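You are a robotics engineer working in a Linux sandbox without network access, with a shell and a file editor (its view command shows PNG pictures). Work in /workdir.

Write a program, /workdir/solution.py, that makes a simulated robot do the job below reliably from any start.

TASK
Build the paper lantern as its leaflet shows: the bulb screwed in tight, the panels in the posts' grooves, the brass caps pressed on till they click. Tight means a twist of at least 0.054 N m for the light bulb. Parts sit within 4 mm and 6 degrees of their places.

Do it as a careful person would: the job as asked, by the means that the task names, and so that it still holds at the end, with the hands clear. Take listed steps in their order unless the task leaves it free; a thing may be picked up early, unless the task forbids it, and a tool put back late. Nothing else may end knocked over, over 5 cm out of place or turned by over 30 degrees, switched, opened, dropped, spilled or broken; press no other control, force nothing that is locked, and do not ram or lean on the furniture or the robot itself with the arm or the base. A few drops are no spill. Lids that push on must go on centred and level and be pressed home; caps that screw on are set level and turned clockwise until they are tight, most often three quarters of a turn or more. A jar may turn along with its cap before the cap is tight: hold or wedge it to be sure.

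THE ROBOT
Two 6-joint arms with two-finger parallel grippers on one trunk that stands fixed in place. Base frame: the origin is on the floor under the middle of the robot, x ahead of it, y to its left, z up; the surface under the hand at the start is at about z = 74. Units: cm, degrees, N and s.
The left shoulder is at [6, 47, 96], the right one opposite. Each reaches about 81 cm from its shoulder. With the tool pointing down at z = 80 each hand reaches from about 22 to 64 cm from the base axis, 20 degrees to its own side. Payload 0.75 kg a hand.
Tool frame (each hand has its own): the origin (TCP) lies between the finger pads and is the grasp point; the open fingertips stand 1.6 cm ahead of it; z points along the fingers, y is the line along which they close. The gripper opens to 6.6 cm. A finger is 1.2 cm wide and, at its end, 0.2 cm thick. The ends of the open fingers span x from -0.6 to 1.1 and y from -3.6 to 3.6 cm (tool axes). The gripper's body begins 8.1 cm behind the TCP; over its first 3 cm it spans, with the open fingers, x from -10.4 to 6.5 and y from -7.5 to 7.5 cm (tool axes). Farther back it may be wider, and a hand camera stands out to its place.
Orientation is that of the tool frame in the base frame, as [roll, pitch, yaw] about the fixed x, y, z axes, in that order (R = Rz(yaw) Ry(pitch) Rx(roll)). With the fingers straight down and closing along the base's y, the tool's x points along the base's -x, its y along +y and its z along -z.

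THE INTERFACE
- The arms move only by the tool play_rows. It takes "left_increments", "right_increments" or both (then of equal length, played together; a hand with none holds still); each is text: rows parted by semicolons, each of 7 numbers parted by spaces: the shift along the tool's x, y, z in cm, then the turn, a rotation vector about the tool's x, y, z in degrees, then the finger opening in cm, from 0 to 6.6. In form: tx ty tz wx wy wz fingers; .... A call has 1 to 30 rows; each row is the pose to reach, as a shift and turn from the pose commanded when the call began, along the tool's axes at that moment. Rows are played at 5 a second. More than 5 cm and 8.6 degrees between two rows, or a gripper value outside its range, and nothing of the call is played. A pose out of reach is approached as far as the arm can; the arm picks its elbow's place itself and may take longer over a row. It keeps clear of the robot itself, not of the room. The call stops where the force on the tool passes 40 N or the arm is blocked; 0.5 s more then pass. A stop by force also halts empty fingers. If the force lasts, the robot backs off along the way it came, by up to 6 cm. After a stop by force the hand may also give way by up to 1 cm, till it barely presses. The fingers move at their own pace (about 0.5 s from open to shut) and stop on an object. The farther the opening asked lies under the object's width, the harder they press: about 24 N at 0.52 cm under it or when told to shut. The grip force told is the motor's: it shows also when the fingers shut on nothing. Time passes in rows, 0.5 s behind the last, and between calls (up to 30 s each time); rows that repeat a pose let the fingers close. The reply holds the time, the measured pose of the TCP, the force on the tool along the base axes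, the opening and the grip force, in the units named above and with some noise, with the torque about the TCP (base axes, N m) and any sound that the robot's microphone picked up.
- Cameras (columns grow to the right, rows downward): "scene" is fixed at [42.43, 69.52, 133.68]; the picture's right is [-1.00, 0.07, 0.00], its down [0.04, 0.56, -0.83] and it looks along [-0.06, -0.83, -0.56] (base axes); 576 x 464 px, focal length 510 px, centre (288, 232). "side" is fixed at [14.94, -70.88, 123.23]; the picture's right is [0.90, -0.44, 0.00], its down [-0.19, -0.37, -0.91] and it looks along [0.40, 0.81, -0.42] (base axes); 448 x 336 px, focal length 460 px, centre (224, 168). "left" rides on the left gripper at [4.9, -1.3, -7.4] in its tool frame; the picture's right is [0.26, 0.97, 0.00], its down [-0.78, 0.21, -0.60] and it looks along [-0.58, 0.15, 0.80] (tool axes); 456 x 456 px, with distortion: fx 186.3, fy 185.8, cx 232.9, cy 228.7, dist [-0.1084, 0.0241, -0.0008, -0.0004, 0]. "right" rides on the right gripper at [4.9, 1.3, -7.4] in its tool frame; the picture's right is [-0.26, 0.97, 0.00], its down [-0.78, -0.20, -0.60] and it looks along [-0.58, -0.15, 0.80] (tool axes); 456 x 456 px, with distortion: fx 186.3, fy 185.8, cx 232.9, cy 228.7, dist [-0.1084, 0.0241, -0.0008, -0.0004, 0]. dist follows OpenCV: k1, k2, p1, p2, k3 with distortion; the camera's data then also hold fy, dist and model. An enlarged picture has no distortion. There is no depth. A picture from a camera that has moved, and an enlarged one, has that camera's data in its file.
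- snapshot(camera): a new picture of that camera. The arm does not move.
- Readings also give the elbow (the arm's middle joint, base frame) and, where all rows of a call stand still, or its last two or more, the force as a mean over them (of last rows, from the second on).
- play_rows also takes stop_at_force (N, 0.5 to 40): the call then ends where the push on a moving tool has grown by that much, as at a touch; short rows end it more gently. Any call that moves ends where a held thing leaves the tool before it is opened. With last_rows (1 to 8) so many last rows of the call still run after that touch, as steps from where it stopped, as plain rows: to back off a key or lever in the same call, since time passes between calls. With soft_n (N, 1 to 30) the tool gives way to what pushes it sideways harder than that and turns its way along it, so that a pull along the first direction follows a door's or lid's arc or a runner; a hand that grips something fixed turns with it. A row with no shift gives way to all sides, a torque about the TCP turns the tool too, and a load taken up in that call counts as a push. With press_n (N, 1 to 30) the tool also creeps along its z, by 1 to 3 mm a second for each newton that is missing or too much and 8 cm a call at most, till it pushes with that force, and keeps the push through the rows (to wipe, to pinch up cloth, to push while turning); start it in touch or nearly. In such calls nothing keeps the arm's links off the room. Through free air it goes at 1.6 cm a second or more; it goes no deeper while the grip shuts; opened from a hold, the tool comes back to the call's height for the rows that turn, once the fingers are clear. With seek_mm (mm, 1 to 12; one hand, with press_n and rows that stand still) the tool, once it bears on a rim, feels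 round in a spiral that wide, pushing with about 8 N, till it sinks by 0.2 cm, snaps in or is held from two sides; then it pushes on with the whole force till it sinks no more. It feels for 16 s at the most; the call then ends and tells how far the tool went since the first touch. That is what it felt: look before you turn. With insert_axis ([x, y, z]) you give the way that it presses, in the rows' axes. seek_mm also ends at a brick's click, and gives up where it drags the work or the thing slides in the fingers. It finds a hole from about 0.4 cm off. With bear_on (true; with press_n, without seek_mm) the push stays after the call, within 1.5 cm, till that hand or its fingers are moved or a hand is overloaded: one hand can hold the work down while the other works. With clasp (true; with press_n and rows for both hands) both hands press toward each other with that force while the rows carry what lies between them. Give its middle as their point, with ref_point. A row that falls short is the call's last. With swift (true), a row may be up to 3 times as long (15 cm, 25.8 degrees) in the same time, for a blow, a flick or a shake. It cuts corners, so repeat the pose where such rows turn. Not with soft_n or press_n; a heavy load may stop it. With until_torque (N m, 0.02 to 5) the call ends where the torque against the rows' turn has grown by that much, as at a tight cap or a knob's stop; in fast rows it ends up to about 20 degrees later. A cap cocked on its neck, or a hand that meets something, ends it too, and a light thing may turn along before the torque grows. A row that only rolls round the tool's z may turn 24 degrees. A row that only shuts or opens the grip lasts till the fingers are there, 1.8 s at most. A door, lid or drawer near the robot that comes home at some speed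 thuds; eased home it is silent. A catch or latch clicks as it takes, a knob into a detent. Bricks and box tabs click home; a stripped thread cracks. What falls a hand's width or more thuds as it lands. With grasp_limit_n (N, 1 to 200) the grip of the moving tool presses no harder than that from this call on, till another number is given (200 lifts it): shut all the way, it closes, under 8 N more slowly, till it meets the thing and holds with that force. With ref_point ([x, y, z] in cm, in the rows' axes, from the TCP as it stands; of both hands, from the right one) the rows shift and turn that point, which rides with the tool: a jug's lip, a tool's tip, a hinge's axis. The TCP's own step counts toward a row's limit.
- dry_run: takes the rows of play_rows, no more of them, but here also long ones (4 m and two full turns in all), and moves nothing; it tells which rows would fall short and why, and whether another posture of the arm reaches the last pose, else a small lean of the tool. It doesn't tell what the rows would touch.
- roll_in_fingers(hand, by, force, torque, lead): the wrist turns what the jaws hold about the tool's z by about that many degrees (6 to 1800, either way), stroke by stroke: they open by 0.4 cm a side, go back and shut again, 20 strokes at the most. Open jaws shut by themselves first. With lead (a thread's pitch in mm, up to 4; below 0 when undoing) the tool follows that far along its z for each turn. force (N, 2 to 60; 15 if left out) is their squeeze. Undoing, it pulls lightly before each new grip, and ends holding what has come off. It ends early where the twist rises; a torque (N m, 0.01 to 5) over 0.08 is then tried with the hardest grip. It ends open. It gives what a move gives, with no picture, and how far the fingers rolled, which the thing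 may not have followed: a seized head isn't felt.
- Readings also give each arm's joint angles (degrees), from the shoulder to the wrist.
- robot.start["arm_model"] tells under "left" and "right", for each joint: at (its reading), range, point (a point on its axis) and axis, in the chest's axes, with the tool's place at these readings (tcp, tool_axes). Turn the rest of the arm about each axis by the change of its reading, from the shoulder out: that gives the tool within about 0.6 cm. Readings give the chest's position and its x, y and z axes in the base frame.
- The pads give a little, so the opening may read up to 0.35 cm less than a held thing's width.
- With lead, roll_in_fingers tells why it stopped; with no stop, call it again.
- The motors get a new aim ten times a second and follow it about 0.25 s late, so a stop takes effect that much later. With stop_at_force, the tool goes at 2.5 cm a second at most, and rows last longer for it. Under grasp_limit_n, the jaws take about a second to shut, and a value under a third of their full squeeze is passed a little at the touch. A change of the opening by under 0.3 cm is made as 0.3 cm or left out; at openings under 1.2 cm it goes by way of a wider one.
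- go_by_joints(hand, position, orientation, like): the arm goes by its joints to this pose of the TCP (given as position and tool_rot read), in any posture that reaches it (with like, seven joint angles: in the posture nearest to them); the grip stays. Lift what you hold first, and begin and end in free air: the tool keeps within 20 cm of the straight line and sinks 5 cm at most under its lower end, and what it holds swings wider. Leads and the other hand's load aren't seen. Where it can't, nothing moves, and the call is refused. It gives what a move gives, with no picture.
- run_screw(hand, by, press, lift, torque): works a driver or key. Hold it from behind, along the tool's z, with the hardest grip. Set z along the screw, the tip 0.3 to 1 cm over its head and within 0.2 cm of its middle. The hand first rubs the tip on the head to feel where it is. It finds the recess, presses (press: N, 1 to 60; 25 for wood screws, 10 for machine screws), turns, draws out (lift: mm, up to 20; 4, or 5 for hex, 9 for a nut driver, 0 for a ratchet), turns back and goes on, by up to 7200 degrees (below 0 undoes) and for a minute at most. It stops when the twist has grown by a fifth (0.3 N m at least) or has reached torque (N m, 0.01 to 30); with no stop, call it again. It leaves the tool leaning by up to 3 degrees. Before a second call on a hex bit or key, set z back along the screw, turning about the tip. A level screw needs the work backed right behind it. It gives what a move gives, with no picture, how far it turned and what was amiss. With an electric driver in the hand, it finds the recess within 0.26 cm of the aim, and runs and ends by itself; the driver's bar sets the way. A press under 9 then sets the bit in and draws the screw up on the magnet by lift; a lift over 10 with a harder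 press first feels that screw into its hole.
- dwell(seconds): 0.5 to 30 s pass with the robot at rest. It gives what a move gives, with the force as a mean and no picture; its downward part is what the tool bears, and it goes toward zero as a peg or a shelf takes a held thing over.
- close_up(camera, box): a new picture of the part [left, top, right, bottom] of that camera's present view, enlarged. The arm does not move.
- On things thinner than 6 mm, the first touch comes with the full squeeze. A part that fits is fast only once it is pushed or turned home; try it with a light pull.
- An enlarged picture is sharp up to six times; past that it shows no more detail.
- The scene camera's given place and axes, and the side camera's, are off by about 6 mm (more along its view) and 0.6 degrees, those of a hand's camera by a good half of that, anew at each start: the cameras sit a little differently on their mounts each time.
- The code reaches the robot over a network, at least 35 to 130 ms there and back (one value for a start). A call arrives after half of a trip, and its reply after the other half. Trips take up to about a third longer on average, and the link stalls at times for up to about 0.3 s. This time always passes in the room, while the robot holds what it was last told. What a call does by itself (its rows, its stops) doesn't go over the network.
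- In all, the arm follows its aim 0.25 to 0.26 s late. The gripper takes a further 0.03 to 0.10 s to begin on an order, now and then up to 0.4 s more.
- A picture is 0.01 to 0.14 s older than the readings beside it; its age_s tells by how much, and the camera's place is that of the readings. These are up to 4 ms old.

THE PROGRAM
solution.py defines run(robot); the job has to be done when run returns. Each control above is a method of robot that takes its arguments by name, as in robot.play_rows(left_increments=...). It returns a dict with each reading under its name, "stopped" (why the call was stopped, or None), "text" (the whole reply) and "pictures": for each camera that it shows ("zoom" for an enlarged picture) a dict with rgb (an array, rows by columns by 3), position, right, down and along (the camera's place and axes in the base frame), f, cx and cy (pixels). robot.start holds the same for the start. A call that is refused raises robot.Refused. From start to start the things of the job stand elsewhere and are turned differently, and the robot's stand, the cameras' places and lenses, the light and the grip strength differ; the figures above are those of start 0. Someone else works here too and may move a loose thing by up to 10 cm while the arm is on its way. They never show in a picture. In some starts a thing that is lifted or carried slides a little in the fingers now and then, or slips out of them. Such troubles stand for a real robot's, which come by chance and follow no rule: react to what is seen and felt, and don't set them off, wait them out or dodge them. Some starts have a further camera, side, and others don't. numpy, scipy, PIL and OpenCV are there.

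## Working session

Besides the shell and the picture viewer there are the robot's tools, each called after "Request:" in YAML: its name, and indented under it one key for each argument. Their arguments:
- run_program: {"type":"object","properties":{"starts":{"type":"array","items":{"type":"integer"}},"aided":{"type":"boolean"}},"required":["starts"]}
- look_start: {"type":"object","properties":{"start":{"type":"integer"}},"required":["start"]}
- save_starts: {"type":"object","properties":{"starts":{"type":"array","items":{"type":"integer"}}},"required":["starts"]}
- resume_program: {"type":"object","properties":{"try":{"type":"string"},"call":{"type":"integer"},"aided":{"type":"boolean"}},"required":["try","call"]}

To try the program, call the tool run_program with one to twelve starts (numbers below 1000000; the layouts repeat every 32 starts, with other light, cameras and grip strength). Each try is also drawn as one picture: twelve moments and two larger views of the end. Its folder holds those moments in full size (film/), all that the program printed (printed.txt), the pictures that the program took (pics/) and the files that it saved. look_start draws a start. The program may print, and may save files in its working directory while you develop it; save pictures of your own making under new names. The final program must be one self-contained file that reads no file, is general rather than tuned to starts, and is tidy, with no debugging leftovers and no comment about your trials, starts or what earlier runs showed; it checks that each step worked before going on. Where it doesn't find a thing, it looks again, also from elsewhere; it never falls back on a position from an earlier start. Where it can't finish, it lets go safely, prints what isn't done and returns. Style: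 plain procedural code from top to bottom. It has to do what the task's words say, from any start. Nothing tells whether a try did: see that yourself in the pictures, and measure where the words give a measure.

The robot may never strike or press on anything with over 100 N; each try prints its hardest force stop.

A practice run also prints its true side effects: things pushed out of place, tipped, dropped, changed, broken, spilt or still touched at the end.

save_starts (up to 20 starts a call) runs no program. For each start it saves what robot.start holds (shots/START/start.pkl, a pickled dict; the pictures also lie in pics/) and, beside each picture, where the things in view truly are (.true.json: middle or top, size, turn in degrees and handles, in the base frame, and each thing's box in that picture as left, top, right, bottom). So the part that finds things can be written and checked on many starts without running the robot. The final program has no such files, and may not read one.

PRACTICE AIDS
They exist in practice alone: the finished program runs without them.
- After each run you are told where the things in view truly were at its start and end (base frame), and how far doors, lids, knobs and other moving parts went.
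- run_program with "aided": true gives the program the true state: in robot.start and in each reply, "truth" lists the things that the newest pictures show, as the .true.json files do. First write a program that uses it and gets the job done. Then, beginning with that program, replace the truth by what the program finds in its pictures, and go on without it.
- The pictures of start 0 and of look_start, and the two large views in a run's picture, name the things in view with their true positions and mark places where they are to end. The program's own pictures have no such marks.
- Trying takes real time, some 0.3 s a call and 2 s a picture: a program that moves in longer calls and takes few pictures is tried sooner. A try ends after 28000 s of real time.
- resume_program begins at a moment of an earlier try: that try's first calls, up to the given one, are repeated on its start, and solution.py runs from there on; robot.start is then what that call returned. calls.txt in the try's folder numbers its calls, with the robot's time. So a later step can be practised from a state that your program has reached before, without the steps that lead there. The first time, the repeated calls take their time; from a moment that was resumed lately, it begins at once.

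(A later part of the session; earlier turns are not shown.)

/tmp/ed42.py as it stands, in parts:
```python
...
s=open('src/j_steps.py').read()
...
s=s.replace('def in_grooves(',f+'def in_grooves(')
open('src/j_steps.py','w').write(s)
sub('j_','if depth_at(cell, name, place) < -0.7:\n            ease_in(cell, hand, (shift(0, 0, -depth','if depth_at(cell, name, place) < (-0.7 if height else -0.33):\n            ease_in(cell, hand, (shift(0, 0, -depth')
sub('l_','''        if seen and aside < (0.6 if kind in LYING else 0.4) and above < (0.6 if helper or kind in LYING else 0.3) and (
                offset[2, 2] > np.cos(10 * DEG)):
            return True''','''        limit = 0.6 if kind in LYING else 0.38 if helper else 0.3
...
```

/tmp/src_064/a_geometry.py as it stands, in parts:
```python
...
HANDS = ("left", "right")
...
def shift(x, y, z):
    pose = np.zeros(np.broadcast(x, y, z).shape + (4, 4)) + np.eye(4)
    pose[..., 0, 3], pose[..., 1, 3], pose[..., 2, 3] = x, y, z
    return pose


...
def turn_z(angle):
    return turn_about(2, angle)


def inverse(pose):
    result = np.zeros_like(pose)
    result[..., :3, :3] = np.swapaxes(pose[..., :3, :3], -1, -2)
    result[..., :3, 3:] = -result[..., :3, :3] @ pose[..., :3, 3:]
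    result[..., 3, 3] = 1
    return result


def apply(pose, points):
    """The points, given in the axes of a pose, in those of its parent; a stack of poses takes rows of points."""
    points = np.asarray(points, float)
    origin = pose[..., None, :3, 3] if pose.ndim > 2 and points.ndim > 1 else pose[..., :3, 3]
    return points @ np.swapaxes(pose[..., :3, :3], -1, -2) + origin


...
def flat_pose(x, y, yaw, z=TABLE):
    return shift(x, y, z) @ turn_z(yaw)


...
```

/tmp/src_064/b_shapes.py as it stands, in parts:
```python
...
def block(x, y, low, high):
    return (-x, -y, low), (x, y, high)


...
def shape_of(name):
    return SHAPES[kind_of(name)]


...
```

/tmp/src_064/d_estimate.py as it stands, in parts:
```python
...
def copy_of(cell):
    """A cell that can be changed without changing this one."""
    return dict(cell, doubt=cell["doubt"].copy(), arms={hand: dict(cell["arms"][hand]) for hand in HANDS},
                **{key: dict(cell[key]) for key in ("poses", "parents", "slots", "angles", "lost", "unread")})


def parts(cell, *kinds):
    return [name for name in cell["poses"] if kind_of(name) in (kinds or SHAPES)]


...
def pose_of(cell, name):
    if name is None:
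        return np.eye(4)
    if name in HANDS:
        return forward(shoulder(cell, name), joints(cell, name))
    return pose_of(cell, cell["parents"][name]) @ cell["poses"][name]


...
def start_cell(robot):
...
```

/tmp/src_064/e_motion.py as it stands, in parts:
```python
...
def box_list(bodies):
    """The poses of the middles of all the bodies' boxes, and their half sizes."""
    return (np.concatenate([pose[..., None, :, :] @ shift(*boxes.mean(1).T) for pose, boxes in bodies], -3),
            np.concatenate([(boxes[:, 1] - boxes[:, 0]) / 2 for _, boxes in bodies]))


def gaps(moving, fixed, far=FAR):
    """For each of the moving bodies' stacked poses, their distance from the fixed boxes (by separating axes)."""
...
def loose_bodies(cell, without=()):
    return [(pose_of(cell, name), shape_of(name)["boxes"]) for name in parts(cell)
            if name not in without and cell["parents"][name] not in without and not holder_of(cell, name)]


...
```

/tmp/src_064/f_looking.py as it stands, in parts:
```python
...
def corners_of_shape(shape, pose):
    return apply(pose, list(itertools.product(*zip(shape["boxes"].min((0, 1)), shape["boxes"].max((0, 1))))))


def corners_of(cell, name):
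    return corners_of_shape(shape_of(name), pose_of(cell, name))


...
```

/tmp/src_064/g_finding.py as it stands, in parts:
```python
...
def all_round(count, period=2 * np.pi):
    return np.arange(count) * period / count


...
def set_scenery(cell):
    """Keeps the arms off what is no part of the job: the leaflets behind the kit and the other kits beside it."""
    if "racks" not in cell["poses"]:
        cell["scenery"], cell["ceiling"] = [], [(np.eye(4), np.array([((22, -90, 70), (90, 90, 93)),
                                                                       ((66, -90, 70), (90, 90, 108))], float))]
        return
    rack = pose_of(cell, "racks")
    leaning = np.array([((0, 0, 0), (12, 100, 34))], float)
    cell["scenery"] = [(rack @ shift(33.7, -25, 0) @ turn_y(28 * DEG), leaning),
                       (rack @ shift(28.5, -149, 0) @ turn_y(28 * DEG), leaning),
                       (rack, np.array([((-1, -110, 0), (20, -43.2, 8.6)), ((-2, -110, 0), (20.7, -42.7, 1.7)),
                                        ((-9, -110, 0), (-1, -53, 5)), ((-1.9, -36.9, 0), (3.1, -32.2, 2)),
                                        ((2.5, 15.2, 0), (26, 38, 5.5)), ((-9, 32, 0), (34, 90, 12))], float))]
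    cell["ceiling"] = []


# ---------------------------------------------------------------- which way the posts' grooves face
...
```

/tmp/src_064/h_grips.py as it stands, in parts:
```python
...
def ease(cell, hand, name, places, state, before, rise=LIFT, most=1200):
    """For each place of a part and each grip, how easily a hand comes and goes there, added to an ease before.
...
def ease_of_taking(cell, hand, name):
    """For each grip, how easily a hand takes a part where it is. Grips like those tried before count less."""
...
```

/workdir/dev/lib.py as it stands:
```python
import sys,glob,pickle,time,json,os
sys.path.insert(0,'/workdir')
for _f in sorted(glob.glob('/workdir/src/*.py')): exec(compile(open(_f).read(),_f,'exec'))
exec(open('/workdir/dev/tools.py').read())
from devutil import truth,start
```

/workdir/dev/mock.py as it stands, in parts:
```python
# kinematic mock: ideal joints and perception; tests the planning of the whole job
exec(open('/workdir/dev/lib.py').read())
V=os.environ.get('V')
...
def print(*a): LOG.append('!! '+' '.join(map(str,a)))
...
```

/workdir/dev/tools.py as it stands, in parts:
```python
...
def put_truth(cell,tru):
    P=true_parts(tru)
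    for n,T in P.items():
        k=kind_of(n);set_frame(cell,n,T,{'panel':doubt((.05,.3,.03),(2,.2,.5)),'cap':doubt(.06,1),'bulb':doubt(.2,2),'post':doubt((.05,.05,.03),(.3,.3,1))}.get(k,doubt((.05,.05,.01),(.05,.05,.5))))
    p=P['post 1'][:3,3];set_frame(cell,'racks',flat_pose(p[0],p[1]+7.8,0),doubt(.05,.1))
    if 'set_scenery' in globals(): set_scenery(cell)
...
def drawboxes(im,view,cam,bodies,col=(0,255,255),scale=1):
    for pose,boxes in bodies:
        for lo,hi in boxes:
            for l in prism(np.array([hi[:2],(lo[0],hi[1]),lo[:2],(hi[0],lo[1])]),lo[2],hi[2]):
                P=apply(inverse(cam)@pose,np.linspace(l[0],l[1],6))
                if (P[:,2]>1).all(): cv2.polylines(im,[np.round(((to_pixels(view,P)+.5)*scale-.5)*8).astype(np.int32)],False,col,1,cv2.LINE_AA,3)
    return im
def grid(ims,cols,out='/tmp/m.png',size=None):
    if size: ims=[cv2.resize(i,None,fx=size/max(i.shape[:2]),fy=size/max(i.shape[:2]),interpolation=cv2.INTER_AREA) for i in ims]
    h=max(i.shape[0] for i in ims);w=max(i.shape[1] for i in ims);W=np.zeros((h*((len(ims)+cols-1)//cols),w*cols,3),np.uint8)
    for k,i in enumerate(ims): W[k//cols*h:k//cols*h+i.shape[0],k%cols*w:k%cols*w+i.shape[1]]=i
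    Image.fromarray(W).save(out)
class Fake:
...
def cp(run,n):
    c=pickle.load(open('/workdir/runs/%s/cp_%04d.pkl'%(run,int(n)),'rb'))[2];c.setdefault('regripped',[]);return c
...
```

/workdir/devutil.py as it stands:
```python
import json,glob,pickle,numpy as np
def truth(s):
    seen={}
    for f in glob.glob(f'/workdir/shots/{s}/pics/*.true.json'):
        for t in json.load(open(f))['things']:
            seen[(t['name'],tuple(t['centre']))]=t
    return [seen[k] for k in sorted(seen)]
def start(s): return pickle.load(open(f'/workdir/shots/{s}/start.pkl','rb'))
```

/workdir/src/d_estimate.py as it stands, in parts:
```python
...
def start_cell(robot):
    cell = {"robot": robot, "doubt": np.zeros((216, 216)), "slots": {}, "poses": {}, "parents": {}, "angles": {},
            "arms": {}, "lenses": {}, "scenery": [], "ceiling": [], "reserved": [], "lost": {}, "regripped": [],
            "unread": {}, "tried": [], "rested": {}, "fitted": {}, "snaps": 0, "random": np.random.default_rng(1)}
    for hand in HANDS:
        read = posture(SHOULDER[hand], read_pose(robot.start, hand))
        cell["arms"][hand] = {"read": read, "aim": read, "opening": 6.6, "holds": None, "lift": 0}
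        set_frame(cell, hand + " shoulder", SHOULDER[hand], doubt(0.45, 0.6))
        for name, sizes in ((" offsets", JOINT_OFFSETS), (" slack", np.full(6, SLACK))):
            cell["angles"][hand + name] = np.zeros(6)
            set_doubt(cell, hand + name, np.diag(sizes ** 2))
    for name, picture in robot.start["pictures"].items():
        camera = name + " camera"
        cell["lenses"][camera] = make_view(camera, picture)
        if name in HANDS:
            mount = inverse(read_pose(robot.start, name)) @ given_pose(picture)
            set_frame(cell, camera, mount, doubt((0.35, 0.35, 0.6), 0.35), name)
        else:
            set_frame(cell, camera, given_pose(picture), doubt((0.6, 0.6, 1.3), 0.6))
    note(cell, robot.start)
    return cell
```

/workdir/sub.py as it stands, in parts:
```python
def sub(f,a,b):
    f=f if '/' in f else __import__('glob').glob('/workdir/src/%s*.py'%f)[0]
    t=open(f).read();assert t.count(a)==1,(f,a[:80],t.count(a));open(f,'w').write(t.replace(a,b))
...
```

```bash
cd /workdir && cat src/h_grips.py; grep -n '"scenery"' src/*.py | cut -c1-170
```

```text
# ---------------------------------------------------------------- ways to hold the parts
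# A grip is a pose of the tool in the part's axes. A part that is taken askew turns as the fingers
# shut, so each grip has a second pose for when it is held. Ease is the opposite of cost.

BACK, SPARE, LIFT = 4.5, 0.9, 4.5
LAST_RESORT = 15.0
SLANT = {"bulb": 0.55, "panel": 0.3, "frame": 0.55, "cap": 0.12}


def grip_set(kind, grips, cost, width, squeeze=200, held=None):
    body = [(grips, np.concatenate([body_boxes(hand) for hand in HANDS]))]
    keep = gaps(body, box_list([(np.eye(4), SHAPES[kind]["boxes"])])) > 0.7
    return {"taken": grips[keep], "held": (grips if held is None else held)[keep], "cost": cost[keep],
            "width": (width + 0 * cost)[keep], "squeeze": squeeze}


def base_grips():
    azimuth, lean = combinations(all_round(24), np.array([0, 15, 30, 45, 57]) * DEG)
    low_edge = FINGER_TIP * np.cos(lean) + 0.6 * np.sin(lean)
    grips = shift(0, 0, BASE_TOP + 0.4 + low_edge) @ tool_turn(azimuth, lean) @ shift(-0.3, 0, 0)
    grips[:, :2, 3] -= 0.5 * grips[:, :2, 2]
    return grip_set("base", grips, (lean / (35 * DEG)) ** 2, 3.15)


def post_grips():
    height, azimuth, lean = combinations([8, 9.5, 11, 12.5, 14], all_round(4), np.arange(-60, 71, 10) * DEG)
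    cost = ((height - 9) / 4) ** 2 + ((np.abs(lean) - 40 * DEG) / (30 * DEG)) ** 2 + 1.0 * (lean <= 0)
    return grip_set("post", shift(0, 0, height) @ tool_turn(azimuth, lean) @ shift(-0.3, 0, 0), cost, 1.6)


def panel_grips():
    """Grips on the top rail. The deep ones are preferred, as they still hold a panel that slides a little."""
    along, depth, azimuth, lean = combinations(np.arange(-3.75, 3.8, 0.75), [0.3, 1.3], all_round(2),
                                               np.arange(-70, 71, 10) * DEG)
    grips = turn_z(azimuth) @ shift(along, 0, PANEL_HEIGHT - depth) @ tool_turn(0, lean) @ shift(-0.3, 0, 0)
    cost = (along / 3.5) ** 2 + (lean / (60 * DEG)) ** 2 + 0.5 * (lean < -20 * DEG) + 3 * (depth < 1)
    return grip_set("panel", grips, cost, 0.5)


def frame_grips():
    azimuth, lean, skew = combinations(all_round(2), np.arange(-30, 61, 10) * DEG, np.arange(-30, 31, 15) * DEG)
    middle, grips = shift(0, 0, HANDLE_TOP - 0.6), tool_turn(azimuth, lean) @ shift(-0.3, 0, 0)
    cost = ((lean - 15 * DEG) / (35 * DEG)) ** 2 + LAST_RESORT * (skew != 0)
    return grip_set("frame", middle @ turn_x(skew) @ grips, cost, 1.22 + 1.4 * np.abs(skew), held=middle @ grips)


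def round_grips(kind, heights, pulls, skews):
    """Grips all round a body of revolution; and, for one that lies, grips that are askew to it."""
    leans = np.arange(-130, 131, 10) * DEG
    sideways = all_round(24)[np.abs(np.sin(all_round(24))) < SLANT[kind]]
    height, azimuth, lean, skew = np.c_[combinations(heights, all_round(24), leans, [0]),
                                        combinations(heights, sideways, leans, np.array(skews) * DEG)]
    width = 2 * np.interp(height + 0.5, *SHAPES[kind]["profile"].T[::-1]) + 2 * np.abs(skew)
    grips = tool_turn(azimuth, lean) @ shift(-0.3, 0, -np.interp(height, heights, pulls))
    return shift(0, 0, height), skew, grips, width


def cap_grips():
    middle, skew, grips, width = round_grips("cap", [1.3], [0.95], np.r_[-120:-14:15, 15:121:15])
    endways = np.abs(skew) > 50 * DEG
    return grip_set("cap", middle @ turn_x(skew) @ grips, (wrap(skew, np.pi / 2) / (20 * DEG)) ** 2 + 2 * endways,
                    np.where(endways, 2.7 + 0.4 * np.abs(np.cos(skew)), width),
                    held=middle @ turn_x(endways * np.sign(skew) * np.pi / 2) @ grips)


def bulb_grips():
    middle, skew, grips, width = round_grips("bulb", [1.0, 2.5, 3.9, 5.3], [0.9, 0.65, 0.45, 0.4], [-30, -15, 15, 30])
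    cost = (skew / (15 * DEG)) ** 2 + ((middle[:, 2, 3] - 4.8) / 2.5) ** 2
    return grip_set("bulb", middle @ turn_x(skew) @ grips, cost, width, 12)


GRIPS = {"base": base_grips(), "post": post_grips(), "panel": panel_grips(), "frame": frame_grips(),
         "cap": cap_grips(), "bulb": bulb_grips()}


def clearance(cell, hand, tools, opening, fixed):
    """The room that an arm has at these tool poses. The fingertips may come right down to the table."""
    base = shoulder(cell, hand)
    bodies = arm_bodies(hand, link_poses(base, posture(base, tools)), opening)
    lowered = np.concatenate([shift(0, 0, -0.8) @ fixed[0][:1], fixed[0][1:]]), fixed[1]
    return np.minimum(gaps(bodies[:-2], fixed, 2.0) - 0.5, gaps(bodies[-2:], lowered, 1.5))


def reach_ease(cell, hand, tools, rise, least_elbow):
    """How far from the limits of its joints an arm is at these tool poses, above them and behind them."""
    qs = posture(shoulder(cell, hand), np.array([tools, shift(0, 0, rise) @ tools, tools @ shift(0, 0, -BACK)]))
    bend = np.minimum(joint_room(qs), qs[..., 2] - least_elbow).min(0) / DEG
    lean = np.arccos(np.clip(-tools[..., 2, 2], -1, 1)) / DEG
    costs = (np.maximum(15 - bend, 0) / 8) ** 2 + (lean / 70) ** 4 + LAST_RESORT * ((bend < 1) | (lean > 78))
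    return np.where((bend > -2) & (lean < 82), -costs, -np.inf)


def passing_room(cell, hand, name, tools, widths, rise, most):
    """The least room that an arm has as it comes to and leaves each of the first so many different tool poses."""
    keys = (tools.reshape(-1, 16) @ np.sin(np.arange(1, 17) ** 2) + widths).round(10)
    _, first, same_as = np.unique(keys, return_index=True, return_inverse=True)
    fixed, free = room(cell, [name]), np.full(len(first), -1.0)
    free[np.argsort(first)[:most]] = 1.5
    for up, back in ((0, 0), (0, 0.5), (0, 1), (0.33, 0), (0.66, 0), (1, 0)):
        left = first[free > -0.3]
        if len(left):
            passing = shift(0, 0, up * rise) @ tools[left] @ shift(0, 0, -back * BACK)
            here = clearance(cell, hand, passing, widths[left] + SPARE * (up == 0), fixed)
            free[same_as[left]] = np.minimum(free[same_as[left]], here)
    return free[same_as]


def ease(cell, hand, name, places, state, before, rise=LIFT, most=1200):
    """For each place of a part and each grip, how easily a hand comes and goes there, added to an ease before.

    Only the most promising at each place are tried for room; with most = 0, what stands in the way is disregarded.
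    """
    grips, widths = GRIPS[kind_of(name)][state], GRIPS[kind_of(name)]["width"]
    if holder_of(cell, name):
        grips, widths = inverse(cell["poses"][name])[None], np.array([cell["arms"][hand]["width"]])
    result = np.zeros((len(places), len(grips))) + before
    slant, down = np.abs(places[:, 2, :3] @ grips[:, :3, 1].T), places[:, 2, :3] @ grips[:, :3, 2].T < -0.2
    level = slant < (0.6 if len(grips) == 1 else SLANT.get(kind_of(name), 0.12))
    place, grip = np.nonzero(np.isfinite(result) & down & level)
    batches = np.array_split(np.array([place, grip]), len(place) // 5000 + 1, axis=1)
    least_elbow = 25 * DEG if state == "taken" else 35 * DEG
    reach = np.concatenate([reach_ease(cell, hand, places[at] @ grips[by], rise, least_elbow) for at, by in batches])
    score = result[place, grip] + reach - (slant[place, grip] / 0.25) ** 2
    best = np.lexsort((-score, place))
    best = best[np.isfinite(score[best])]
    rank = np.arange(len(best)) - np.searchsorted(place[best], place[best])
    best = best[np.argsort(2 * np.log1p(rank) - score[best])][:30 * most or None]
    free = np.full(len(best), 1.5)
    if most:
        free = passing_room(cell, hand, name, places[place[best]] @ grips[grip[best]], widths[grip[best]], rise, most)
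    best, free = best[free > -0.3], free[free > -0.3]
    result[:] = -np.inf
    result[place[best], grip[best]] = score[best] - (np.maximum(1.2 - free, 0) / 0.6) ** 2 - LAST_RESORT * (free < 0.1)
    return result


def as_if_loose(cell, name):
    return dict(cell, parents={**cell["parents"], name: None})


def lift_for(cell, name):
    """How far a part has to be lifted to be free."""
    return RISE[kind_of(name)] if cell["parents"][name] == "base" else LIFT


def ease_of_taking(cell, hand, name):
    """For each grip, how easily a hand takes a part where it is. Grips like those tried before count less."""
    if holder_of(cell, name):
        return np.array([0 if holder_of(cell, name) == hand else -np.inf])
    grips, pose = GRIPS[kind_of(name)], pose_of(cell, name)
    repeats = sum(np.linalg.norm((pose @ grips["taken"] - tool) * (3, 3, 3, 1), axis=(1, 2)) < 2
                  for by, tool in cell["tried"] if by == hand and np.linalg.norm((tool - pose)[:3, 3]) < 15)
    return ease(cell, hand, name, pose[None], "taken", -grips["cost"] - 3 * repeats, lift_for(cell, name))[0]


def best_move(cell, name, places, costs=0, rise=LIFT):
    """The easiest way to carry a part to one of the places: its ease, the hand, the grip's and the place's index."""
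    moves = []
    for hand in HANDS:
        before = ease_of_taking(cell, hand, name) - np.reshape(costs, (-1, 1))
        scores = ease(cell, hand, name, places, "held", before, rise)
        place, grip = np.unravel_index(np.argmax(scores), scores.shape)
        moves.append((scores[place, grip], hand, grip, place))
    return max(moves, key=lambda move: move[0])


# ---------------------------------------------------------------- where the parts belong, in the base's axes

GROOVE_TOP = POST_TOP - BASE_TOP
OVER_PINS = GROOVE_TOP + 2.6
BULB_TIGHT, BULB_LEAD = 3.04, 0.28


def post_place(corner):
    """A post at a corner, its grooves facing its neighbours."""
    return shift(*PITCH * CORNERS[corner], HOLE_FLOOR) @ turn_z(np.pi + corner * np.pi / 2)


def panel_place(side, flip=0, along=0, across=0, height=0, swing=0, end=1):
    """A panel on a side. One of its ends is shifted toward its post and outward; the other swings out."""
    return (turn_z(side * np.pi / 2) @ shift(end * (PANEL_HALF + along), PITCH + across, BASE_TOP + height)
            @ turn_z(-end * swing) @ shift(-end * PANEL_HALF, 0, 0) @ turn_z(flip * np.pi))


# In the leaflet's order: for each seat of a kind, the poses at which a hand may let go of the part.
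GOALS = {"bulb": [shift(0, 0, SOCKET_TOP - 0.9) @ turn_z(all_round(24))],
         "post": [post_place(corner)[None] for corner in range(4)],
         "panel": [panel_place(side, np.arange(6) % 2, height=np.repeat([0, 2, 4], 2)) for side in range(4)],
         "frame": [shift(0, 0, POST_TOP) @ turn_z(all_round(4))],
         "cap": [shift(x, y, POST_TOP + PLATE) @ turn_z(all_round(24)) for x, y in PITCH * CORNERS]}
RISE = {"bulb": LIFT, "post": LIFT, "panel": OVER_PINS, "frame": LIFT, "cap": 3.0}


def seat(cell, local):
    """Carries a pose, or a stack of them, from the base's axes to the room's."""
    return pose_of(cell, "base") @ local


def drop_costs(goals):
    return goals[:, 2, 3] - goals[0, 2, 3]
src/d_estimate.py:170:            "arms": {}, "lenses": {}, "scenery": [], "ceiling": [], "reserved": [], "lost": {}, "regripped": [],
src/e_motion.py:56:    return box_list(GROUND + cell["scenery"] + cell["ceiling"] + loose_bodies(cell, without) + list(more))
src/f_looking.py:18:    return bodies + GROUND + cell["scenery"][:2]
src/g_finding.py:103:    leaflets, valves = grown(cell["scenery"][:2], 1.5), [(pose, boxes[:1]) for pose, boxes in cell["scenery"][2:]]
src/g_finding.py:185:    poses, halves = box_list(GROUND[1:] + cell["scenery"] * scenery + loose_bodies(cell, without))
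src/g_finding.py:386:        cell["scenery"], cell["ceiling"] = [], [(np.eye(4), np.array([((22, -90, 70), (90, 90, 93)),
src/g_finding.py:391:    cell["scenery"] = [(rack @ shift(33.7, -25, 0) @ turn_y(28 * DEG), leaning),
src/i_handling.py:210:    fixed = box_list(cell["scenery"] + loose_bodies(cell, [name]) + cell["reserved"])
src/k_site.py:50:    return cell["scenery"] + loose_bodies(cell, parts(cell, "base", *RESTS))
```

```bash
cd /workdir && cat > /tmp/ed.py <<'E'
from sub import *
sub('g_','''                                        ((2.5, 15.2, 0), (26, 38, 5.5)), ((-9, 32, 0), (34, 90, 12))], float))]
''','''                                        ((-9, 32, 0), (34, 90, 12))], float))]
    platter = np.array([block(11.1, 3, 0, 5.2)], float)
    cell["scenery"] += [(rack @ flat_pose(14, 26, angle, 0), platter) for angle in all_round(6, np.pi)]
''')
sub('g_','for pose, boxes in cell["scenery"][2:]]','for pose, boxes in cell["scenery"][2:3]]')
E
PYTHONPATH=/workdir python3 /tmp/ed.py; sed -n 99,106p src/g_finding.py; sed -n 156,205p src/g_finding.py
cat > /tmp/sc.py <<'E'
exec(open('/workdir/dev/lib.py').read())
ims=[]
for s,cam in((1,'scene'),(1,'side'),(1,'left'),(5,'scene'),(5,'side'),(5,'right')):
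    st=start(s)
    if cam not in st['pictures']: continue
    c=start_cell(Fake(st));put_truth(c,truth(s));v=c['lenses'][cam+' camera']
    im=cv2.resize(v['rgb'],None,fx=2,fy=2,interpolation=cv2.INTER_CUBIC)
    ims.append(drawboxes(im,v,pose_of(c,cam+' camera'),c['scenery'][2:],scale=2))
grid(ims,3,size=660)
E
python3 /tmp/sc.py
```

```text
def unexplained_colours(cell, view, kind):
    """The picture's colour maps without the known things that look like a kind of part."""
    known = [(pose_of(cell, name), shape_of(name)["boxes"]) for name in parts(cell, *LOOKALIKES[kind])
             if name not in cell["lost"]]
    leaflets, valves = grown(cell["scenery"][:2], 1.5), [(pose, boxes[:1]) for pose, boxes in cell["scenery"][2:3]]
    return colour_maps(view) * ~covered(cell, view, grown(known, 0.45) + (valves if kind == "cap" else leaflets))


def examine(cell, camera, name, guess, spot):
    """Takes a close picture of a guess, and enters the part if both its edges and its colours are there."""
    kind, corners = kind_of(name), corners_of_shape(shape_of(name), guess)
    view = take_view(cell, camera, round_about(np.r_[corners, corners + 15 * Z * (name == "racks")], 1.8))
    maps, probes = unexplained_colours(cell, view, kind), colour_pattern(kind)[1]
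    steps = np.arange(-2, 2.1, 0.2) * (1.7 if name == "racks" else 1)
    places = grid_points(spot[0] + steps, spot[1] + steps, [TABLE])
    poses, scores, _ = colour_guesses(cell, view, maps, kind, places)
    poses, best, best_merit = poses[scores > max(0.3, scores.max(initial=0) - 0.4)], None, LEAST_MERIT[kind]
    for _ in range(12):
        if len(poses) == 0:
            break
        draft = copy_of(cell)
        enter_part(draft, camera, name, poses[0])
        quality = measure(draft, view, name, least_count=36) or 0
        merit = quality + 0.5 * colour_score(draft, view, maps, probes, pose_of(draft, name))
        middle = corners_of(draft, name).mean(0)[None] * (1, 1, 0) + TABLE * Z
        if quality and merit > best_merit and free_places(draft, middle, 0.3, [name, *cell["lost"]], False)[0]:
            best, best_merit = draft, merit
        poses = poses[np.trace(poses[:, :3, :3] @ poses[0, :3, :3].T, axis1=1, axis2=2) < 1 + 2 * np.cos(20 * DEG)]
    if best and name == "racks":
        set_frame(cell, name, best["poses"][name], doubt((0.3, 0.3, 0.03), (0.1, 0.1, 1)))
    elif best:
        cell.update(best, arms=cell["arms"])
    return best is not None


def free_places(cell, places, radius, without, scenery=True):
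    """Which places on the table have no known thing within a radius."""
    poses, halves = box_list(GROUND[1:] + cell["scenery"] * scenery + loose_bodies(cell, without))
    local = ((places[:, None, None] + 1.2 * Z - poses[:, None, :3, 3]) @ poses[:, :3, :3])[:, :, 0]
    return np.linalg.norm(np.maximum(np.abs(local) - halves, 0), axis=2).min(1) > radius


def search_view(cell, camera, missing, places):
    """Looks for the missing parts in one camera's picture of these places. Gives those that are still missing."""
    view = take_view(cell, camera, places)
    missing = list(missing)
    for kind in dict.fromkeys(kind_of(name) for name in missing):
        poses, scores, spots = colour_guesses(cell, view, unexplained_colours(cell, view, kind), kind,
                                              places[free_places(cell, places, 0.5, missing)])
        left, misses = scores > 0.42, 0
        while left.any() and misses < 3 and kind in map(kind_of, missing):
            best, name = np.argmax(left), next(name for name in missing if kind_of(name) == kind)
            if examine(cell, camera, name, poses[best], spots[best]):
                missing.remove(name)
            else:
                misses += 1
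            left &= np.linalg.norm(spots - spots[best], axis=1) > (2.4 if kind == "cap" else 5)
    return missing
```

View /tmp/m.png

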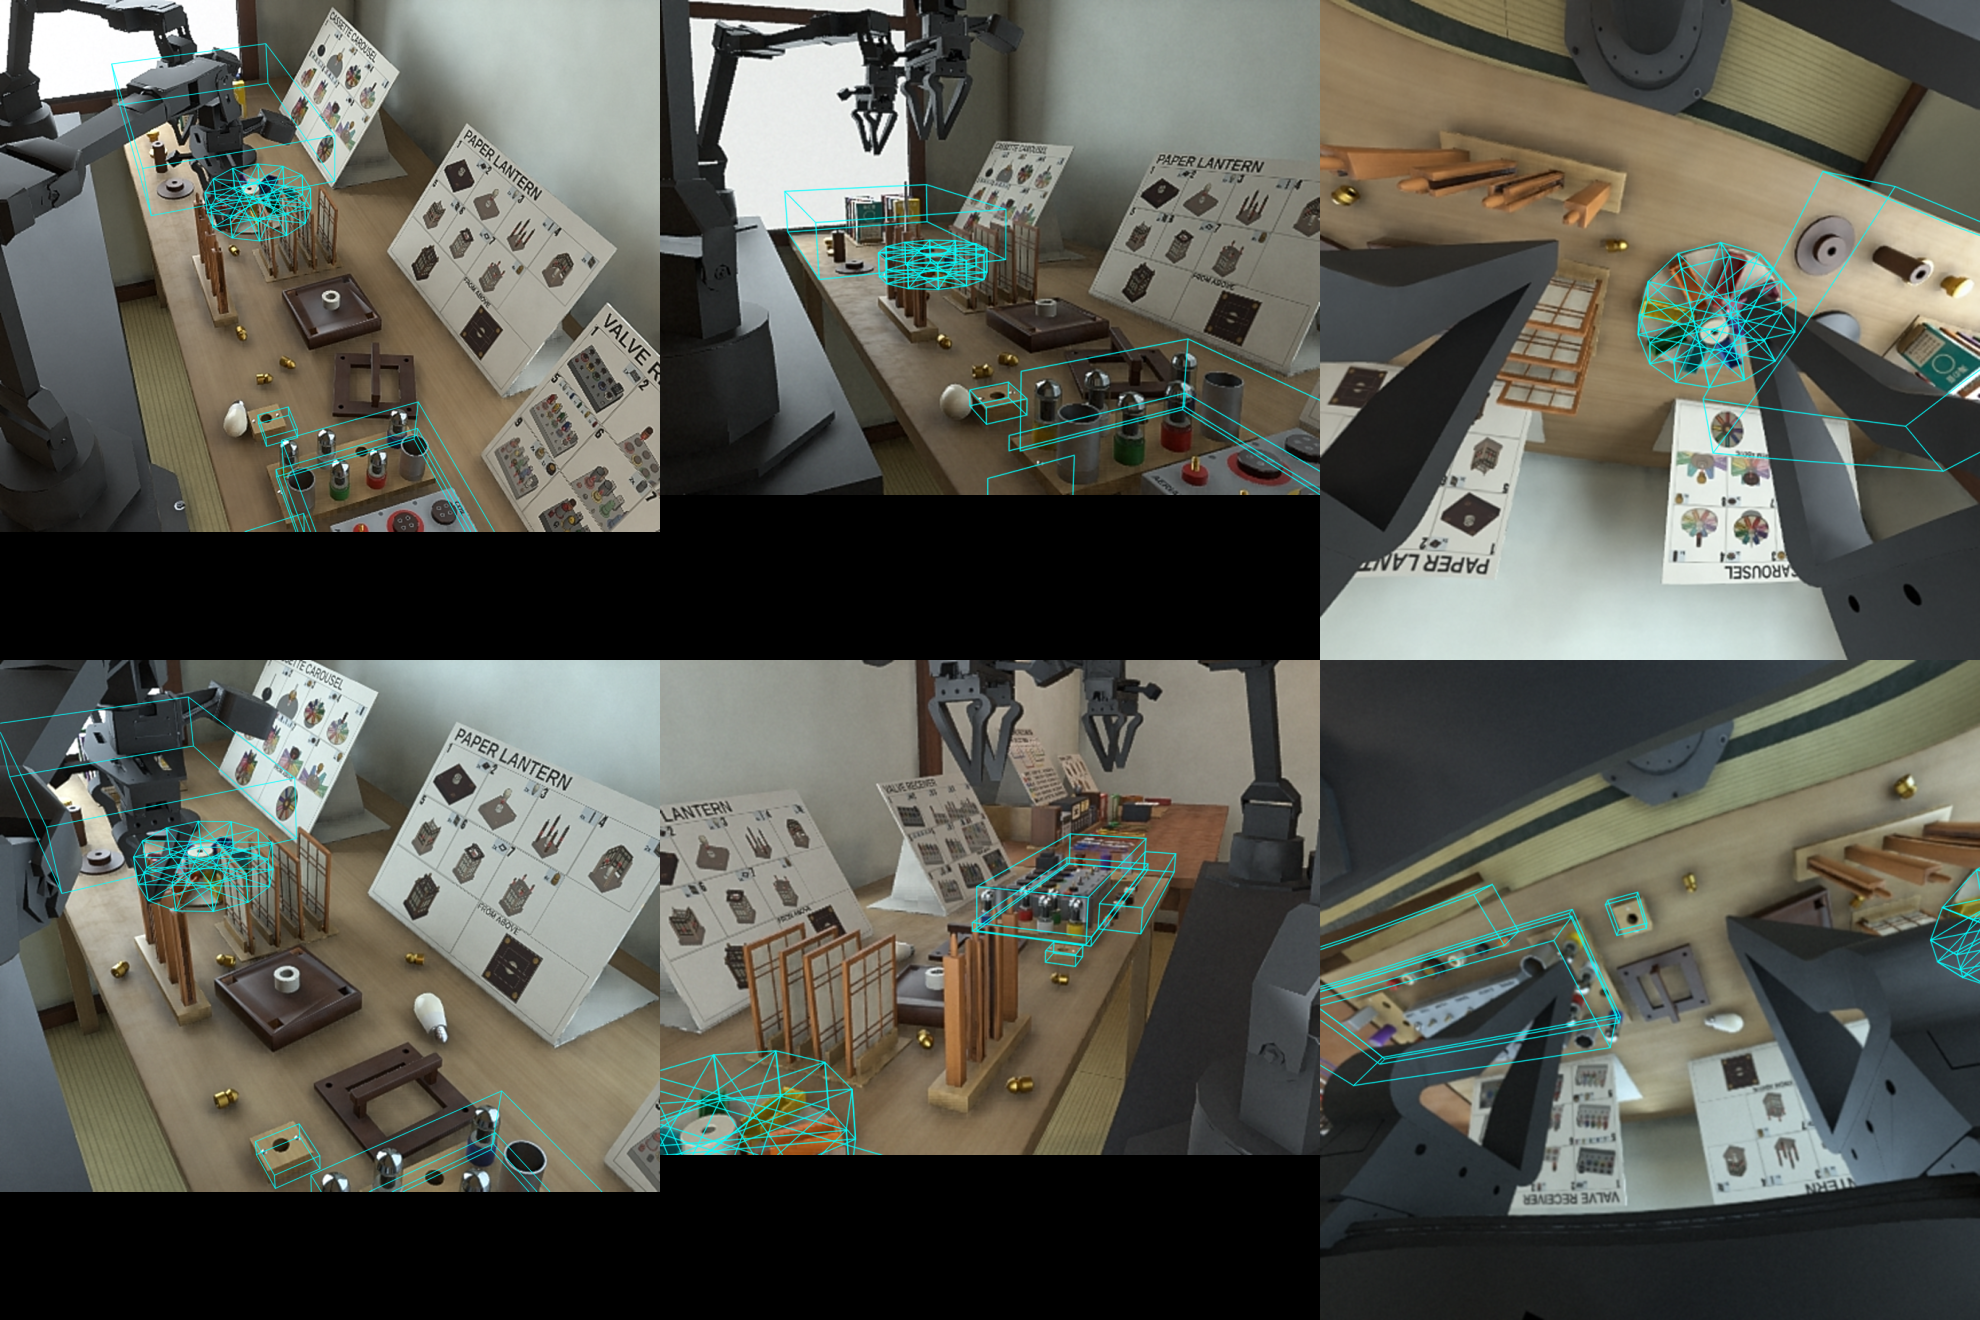

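```bash
cd /workdir && cat src/k_site.py
```

```text
# ---------------------------------------------------------------- a site where the arms can build
# The base seldom lies where all its sides can be reached. It is too heavy for an outstretched arm to
# lift, so it is slid to a better site, once what is in the way has been moved.

HOPELESS = 100.0


def imagine_built(cell, site, kind):
    """The cell as it will be, with the base at a site, when the parts of a kind have their turn."""
    draft = copy_of(cell)
    draft["poses"]["base"] = site
    for earlier in list(GOALS)[:list(GOALS).index(kind)]:
        for name, goals in zip(parts(cell, earlier), GOALS[earlier]):
            draft["poses"][name], draft["parents"][name] = goals[0], "base"
    return draft


def fitting_ease(cell, kind, sites, most):
    """For each site, how easily the posts or the panels get there, each to the seat that suits it."""
    names = parts(cell, kind)
    table = np.full((len(names), 4, len(sites)), -HOPELESS)
    for hand in HANDS:
        taking = np.array([ease_of_taking(cell, hand, name) for name in names])
        tried = np.where((taking >= np.sort(taking)[:, -60:-59]) | (most > 0), taking, -np.inf).max(0)
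        for k, goals in enumerate(GOALS[kind]):
            goals = goals if most else goals[:2]
            costs = np.tile(drop_costs(goals), len(sites))[:, None]
            places = (sites[:, None] @ goals).reshape(-1, 4, 4)
            there = ease(cell, hand, names[0], places, "held", tried - costs, RISE[kind], most)
            there = there.reshape(len(sites), len(goals), -1).max(1) - np.where(np.isfinite(tried), tried, 0)
            table[:, k] = np.maximum(table[:, k], (taking[:, None] + there).max(2))
    return np.max([table[range(len(names)), order].sum(0) for order in itertools.permutations(range(4), len(names))], 0)


def distances_to(bodies, sites):
    return gaps([(sites, SHAPES["base"]["boxes"])], box_list(bodies))


def body_of(cell, name):
    return [(pose_of(cell, name), shape_of(name)["boxes"])]


def loose_parts(cell):
    return [name for name in parts(cell, *RESTS) if cell["parents"][name] != "base"]


def fixed_bodies(cell):
    return cell["scenery"] + loose_bodies(cell, parts(cell, "base", *RESTS))


def base_path(cell, site, margin=0.3):
    """Poses through which the base can slide to a site, a margin off the racks and clear of most loose parts."""
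    start, share = levelled(pose_of(cell, "base"), site[2, 3]), np.linspace(0, 1, 9)
    angle = wrap(heading(site[:3, 0]) - heading(start[:3, 0]), np.pi / 2)
    early, late = np.clip(2 * share, 0, 1), np.clip(2 * share - 1, 0, 1)
    bow, paths, costs = 1 - np.abs(1 - 2 * share), [], []
    for aside in [np.zeros(3), *(3.5 * turn_z(all_round(8))[:, :3, 0]), *(6 * turn_z(all_round(8))[:, :3, 0])]:
        for moving, turning in ((share, share), (late, early), (early, late))[:3 if abs(angle) > 8 * DEG else 1]:
            shifts = np.outer(moving, (site - start)[:3, 3] * (1, 1, 0)) + np.outer(bow, aside)
            paths.append(shift(*shifts.T) @ start @ turn_z(turning * angle))
            costs.append(np.linalg.norm(np.diff(shifts, axis=0), axis=1).sum() / 5 + 0.5 * (moving is not share))
    hindrances = [(fixed_bodies(cell), margin, 100), (fixed_bodies(cell), 1.0, 2)]
    for bodies, wanted, cost in hindrances + [(body_of(cell, name), 1.0, RELAY_COST) for name in loose_parts(cell)]:
        distances = distances_to(bodies, np.concatenate(paths)).reshape(len(paths), -1)
        needed = np.minimum(distances[:, 0] - 0.05, np.clip(distances[:, -1] - 0.05, 0, wanted))
        costs += cost * (distances.min(1) < needed) - 0.3 * np.minimum(distances, 2).mean(1)
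    return paths[np.argmin(costs)] if np.min(costs) < 50 else None


def sliding_grip(cell, path):
    """How many poses of a path the base can be slid through in one grip, and the ease, the hand and that grip.

    With the bulb in, the fingers have to pass under it.
    """
    options = []
    for hand in HANDS:
        before = ease_of_taking(cell, hand, "base")
        if cell["parents"]["bulb"] == "base" and not holder_of(cell, "base"):
            before[GRIPS["base"]["taken"][:, 2, 2] < -np.cos(50 * DEG)] = -np.inf
        scores = np.minimum.accumulate(ease(cell, hand, "base", path, "taken", before, 0.5))
        options += [(k + 1, row.max(), hand, np.argmax(row))
                    for k, row in enumerate(scores) if k and row.max() > -np.inf]
    return max(options, key=lambda option: option[0] + option[1] / 3, default=(0, -np.inf, None, None))


def best_taking(cell, name):
    return max(ease_of_taking(cell, hand, name).max() for hand in HANDS)


def in_the_way(cell, path, spare=()):
    """The loose parts that lie on the base's path, or that could no longer be taken with the lantern at its end.

    So do the caps within the spare bodies, which are places kept for the frame.
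    """
    names = []
    for name in loose_parts(cell):
        distances, later = distances_to(body_of(cell, name), path), imagine_built(cell, path[-1], kind_of(name))
        on_path = distances[-1] < 1.3 or distances.min() < min(0.6, distances[0] - 0.1)
        on_spare = kind_of(name) == "cap" and any(
            gaps([(pose[None], boxes)], box_list(body_of(cell, name)))[0] < 0 for pose, boxes in spare)
        if on_path or on_spare or best_taking(later, name) < min(-6, best_taking(cell, name) - 2):
            names.append(name)
    return names


def best_clearing(cell, name, path, spare=()):
    """The best move that takes a part off the base's path."""
    kept_free = [(pose, np.array([block(7.5, 7.5, 0, 3)])) for pose in path[::2]]
    kept_free += [(path[-1], np.array([block(9, 9, 0, 20)], float)), *spare]
    goals = path[-1] @ np.concatenate(GOALS[kind_of(name)])
    return best_relay(dict(cell, reserved=kept_free), name, goals, imagine_built(cell, path[-1], kind_of(name)))


def wall_eases(cell, site):
    for kind in ("panel", "post"):
        yield fitting_ease(imagine_built(cell, site, kind), kind, site[None], 1200)[0]


def site_eases(cell, site, stuck):
    """The eases of all that is to be done with the lantern at a site. Those that are soon worked out come first."""
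    for name in stuck:
        yield best_taking(imagine_built(cell, site, kind_of(name)), name) / 2
    clear, path = copy_of(cell), base_path(cell, site, 1.0)
    yield -10 * HOPELESS * (path is None)
    if path is None:
        return
    for name in in_the_way(cell, path):
        yield best_clearing(cell, name, path)[0] if name == "frame" else best_taking(cell, name) - RELAY_COST
        del clear["poses"][name]
    for name in set(parts(clear, *RESTS)) - set(stuck):
        yield best_taking(imagine_built(clear, site, kind_of(name)), name) / 2
    if not np.allclose(site, pose_of(cell, "base")):
        yield -RELAY_COST - np.linalg.norm((path[-1] - path[0])[:3, 3]) / 8
        yield -HOPELESS * (sliding_grip(clear, path)[0] < 3)
    over = site @ shift(0, 0, BULB_TIGHT + 6.5)
    yield -HOPELESS * (max(free_stroke(imagine_built(clear, site, "bulb"), hand, over)[0] for hand in HANDS) < 50 * DEG)
    yield from wall_eases(clear, site)


def likely_sites(cell):
    """The sites at which the base has room, with a rough ease for each."""
    sites = (shift(*table_spots(cell, 1.5).T)[:, None] @ turn_z(all_round(6, np.pi / 2))).reshape(-1, 4, 4)
    nearest = apply(inverse(pose_of(cell, "racks")) @ sites, np.c_[7 * CORNERS, np.zeros(4)])[..., 0].min(1)
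    roomy = (nearest > TABLE_EDGE) & (distances_to(fixed_bodies(cell), sites) > 0.9)
    sites = np.r_[[pose_of(cell, "base")], sites[roomy]]
    upright = (sites @ shift(0, 0, BULB_TIGHT + 5.5))[:, None] @ tool_turn(all_round(3), 0)
    scores = np.max([reach_ease(cell, hand, upright, 1, 35 * DEG).max(1) for hand in HANDS], 0)
    sites, scores = sites[np.isfinite(scores)], scores[np.isfinite(scores)]
    for name in parts(cell, *RESTS):
        cost = 20 if name == "frame" else RELAY_COST if best_taking(cell, name) > -np.inf else HOPELESS
        scores -= cost * np.clip((3 - distances_to(body_of(cell, name), sites)) / 2, 0, 1)
    unbuilt = imagine_built(cell, shift(0, 0, -50), "panel")
    scores += np.concatenate([fitting_ease(unbuilt, "panel", sites[k:k + 200], 0) for k in range(0, len(sites), 200)])
    return sites, scores + RELAY_COST * np.isclose(sites, pose_of(cell, "base")).all((1, 2))


def choose_site(cell):
    """Tries the likely sites, those unlike the ones tried before first, till no better one is to be expected."""
    sites, scores = likely_sites(cell)
    stuck = [name for name in parts(cell, *RESTS) if best_taking(cell, name) < -LAST_RESORT]
    best, best_ease, likeness = pose_of(cell, "base"), -10 * HOPELESS, np.zeros(len(sites))
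    for count in range(min(len(sites), 300)):
        k = np.argmax(scores - likeness)
        if scores.max() - 7 < best_ease or count > max(14, -best_ease):
            break
        total = 0
        for term in site_eases(cell, sites[k], stuck):
            total += max(term, -10 * HOPELESS if term > -np.inf else -HOPELESS)
            if total < best_ease:
                break
        if total > best_ease:
            best, best_ease = sites[k], total
        turns = np.abs(wrap(heading(sites[:, :3, 0]) - heading(sites[k, :3, 0]), np.pi / 2))
        apart = np.linalg.norm(sites[:, :2, 3] - sites[k, :2, 3], axis=1)
        likeness = np.maximum(likeness, 6 * (apart + 10 * turns < 4))
        scores[k] = -np.inf
    return best


def clear_path(cell, path, spare=()):
    for _ in range(16):
        locate_lost(cell)
        names = [name for name in parts(cell, *GOALS) if holder_of(cell, name)] or in_the_way(cell, path, spare)
        if not names:
            return
        (score, hand, grip, place), name = max(((best_clearing(cell, name, path, spare), name) for name in names),
                                               key=lambda move: move[0][0])
        if holder_of(cell, name):
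            insist(score > -np.inf, f"there is no place for {name}")
            put_down(cell, hand, place)
        elif score > -np.inf:
            pick_up(cell, hand, name, grip)
        else:
            return


def path_length(path):
    """How far a corner of the base is from where the path would bring it."""
    return np.linalg.norm(apply(path[-1], FRAME_HOLES) - apply(path[0], FRAME_HOLES), axis=1).max()


def watch_base(cell, against):
    loosen(cell, "base", doubt((0.15, 0.15, 0.1), (1, 1, 7)))
    return sharpen(cell, "base", against, FRAME_HOLES, 0.1, ["base"], rounds=2)["base"] or find_turned(cell)


def leave_base(cell, hand):
    place = levelled(pose_of(cell, "base"), cell["rested"]["base"][0][2, 3])
    ease_in(cell, hand, (place, -WEIGHT["base"] * Z))
    let_go(cell, hand, place, resting_doubt("base", place, 0.4, 4))


def slide_base(cell, path):
    """Takes the base by its socket and draws it along a path. The hand bears its weight, or it would not turn."""
    count, _, hand, grip = sliding_grip(cell, path)
    take_hold(cell, hand, "base", grip)
    make_room(cell, hand, posture(shoulder(cell, hand), tool_for(cell, hand, path[:count])))
    ease_in(cell, hand, (path[0], 0 * Z))
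    site, pull = path[-1], np.zeros(3)
    for _ in range(7):
        path = base_path(cell, site) if watch_base(cell, hand) else None
        count = 0 if path is None or path_length(path) < 0.5 else sliding_grip(cell, path)[0]
        if count < 2:
            break
        if path_length(path) > 7:
            count = min(count, max(5, sum(path_length([path[0], place]) < 5 for place in path)))
        path = path[1:count]
        if ease_in(cell, hand, *[(shift(*pull) @ place, 0 * Z) for place in path])["stopped"]:
            break
        pull = np.clip(pull / 2 + (path[-1] - pose_of(cell, "base"))[:3, 3] * (0.7, 0.7, 0), -1.5, 1.5)
    leave_base(cell, hand)
    if not (sharpen(cell, "base", None, FRAME_HOLES, 0.05, ["base"], rounds=3)["base"] or find_turned(cell)):
        lose(cell, "base")


def set_base(cell, site):
    """Brings the base to the site, or as near to it as a few grips do, and makes room round it."""
    for _ in range(4):
        locate_lost(cell)
        path = base_path(cell, site)
        if path is None or path_length(path) < 0.9:
            break
        clear_path(cell, path)
        if np.allclose(path[0], pose_of(cell, "base"), atol=0.3) and sliding_grip(cell, path)[0] > 1:
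            slide_base(cell, path)
    locate_lost(cell)
    clear_path(cell, levelled(pose_of(cell, "base"), site[2, 3])[None])


def take_site(cell):
    """Brings the base to the best site that it can be brought to, and gives that site."""
    for _ in range(3):
        site = choose_site(cell)
        persist(cell, set_base, site)
        if cKDTree(apply(site, FRAME_HOLES)).query(apply(pose_of(cell, "base"), FRAME_HOLES))[0].max() < 2.5:
            break
    return site


def keep_site(cell, site):
    """Brings the base back to its site if it has shifted to a much worse one."""
    here = levelled(pose_of(cell, "base"), site[2, 3])
    set_base(cell, site if sum(wall_eases(cell, here)) < sum(wall_eases(cell, site)) - 2 * RELAY_COST else here)


def make_way(cell):
    """Where the frame has to change hands and caps lie on the only places for that, moves these away."""
    check_places(cell, on_table(cell))
    goals, bare, spare = seat(cell, GOALS["frame"][0]), copy_of(cell), []
    for cap in parts(cell, "cap"):
        del bare["poses"][cap]
    if max(best_move(cell, "frame", goals)[0], best_relay(cell, "frame", goals, cell)[0]) < -LAST_RESORT:
        place = best_relay(bare, "frame", goals, bare)[3]
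        spare = [] if place is None else [(place, np.array([block(8.5, 8.5, 0, 3)]))]
    if spare or len(free_hands(cell)) < 2:
        clear_path(cell, pose_of(cell, "base")[None], spare)
```

```bash
cd /workdir && cat > dev/t_moved.py <<'E'
exec(open('/workdir/dev/lib.py').read())
import re,collections
rng=np.random.default_rng(int(sys.argv[1]));C=collections.Counter();out=[]
for d in sorted(glob.glob('/workdir/runs/05[39]_*')+glob.glob('/workdir/runs/064_*'))[int(sys.argv[1])::2]:
    L=open(d+'/log.txt').read()
    for k,kind,reps in ((10,'cap',6),(9,'frame',8)):
        n=re.search(r'\[(\d+) \d+s\] CHECKPOINT fit_next %d'%k,L)[1]
        c0=cp(os.path.basename(d),n);set_scenery(c0);R=pose_of(c0,'racks')
        for name in parts(c0,kind):
            fixed=box_list(c0['scenery']+loose_bodies(c0,[name]))
            for _ in range(reps):
                for t in range(50):
                    a,r=rng.uniform(0,2*np.pi),rng.uniform(4,10);m=corners_of(c0,name).mean(0)*(1,1,0)
                    P=shift(*m+(r*np.cos(a),r*np.sin(a),0))@turn_z(rng.uniform(-1,1)*(np.pi if kind=='cap' else .5))@shift(*-m)@pose_of(c0,name)
                    if gaps([(P[None],shape_of(name)['boxes'])],fixed)[0]>1 and apply(inverse(R),corners_of_shape(shape_of(name),P))[:,0].min()>-7.5: break
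                else: continue
                c=copy_of(c0);c['poses'][name]=P;e=max(ease_of_taking(c,h,name).max() for h in HANDS)
                C[kind,'none' if e==-np.inf else 'last' if e<-15 else 'ok']+=1
                if e==-np.inf:
                    m=corners_of(c,name).mean(0)
                    out.append((os.path.basename(d),n,name,P))
                    print(d[-3:],name,m[:2].round(0),'rack',apply(inverse(R),m)[:2].round(0),'base',(m-pose_of(c,'base')[:3,3])[:2].round(0),'kin',max(ease(c,h,name,P[None],'taken',0,most=0).max() for h in HANDS).round(0))
print(C);pickle.dump(out,open('/tmp/moved%s.pkl'%sys.argv[1],'wb'))
E
(OMP_NUM_THREADS=1 python3 dev/t_moved.py 0 > /tmp/o0 & OMP_NUM_THREADS=1 python3 dev/t_moved.py 1 >/tmp/o1; wait); cat /tmp/o0 /tmp/o1 | tail -70
```

```text
158 cap 2 [27.  2.] rack [ -3. -14.] base [-12.  -2.] kin -0.0
192 cap 2 [63. -0.] rack [ 27. -16.] base [18. -7.] kin -19.0
192 cap 2 [63.  1.] rack [ 28. -15.] base [18. -6.] kin -19.0
192 cap 2 [62.  2.] rack [ 27. -14.] base [17. -5.] kin -inf
194 cap 2 [63.  2.] rack [ 28. -13.] base [19. -5.] kin -20.0
196 cap 3 [41. 17.] rack [5. 1.] base [-4.  9.] kin -0.0
Counter({('cap', 'ok'): 418, ('frame', 'ok'): 128, ('frame', 'last'): 8, ('cap', 'last'): 8, ('cap', 'none'): 6})
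152 cap 2 [52.  5.] rack [ 22. -11.] base [12. -0.] kin -0.0
154 cap 4 [31. -6.] rack [ -0. -22.] base [-10.  -5.] kin -0.0
162 cap 4 [60.  5.] rack [ 25. -10.] base [15. -1.] kin -1.0
162 cap 4 [59.  3.] rack [ 24. -13.] base [14. -3.] kin -1.0
162 cap 4 [62.  2.] rack [ 27. -14.] base [17. -4.] kin -19.0
174 cap 3 [56.  2.] rack [25. -9.] base [15.  4.] kin -0.0
Counter({('cap', 'ok'): 422, ('frame', 'ok'): 140, ('cap', 'none'): 6, ('frame', 'last'): 4, ('cap', 'last'): 4})
```

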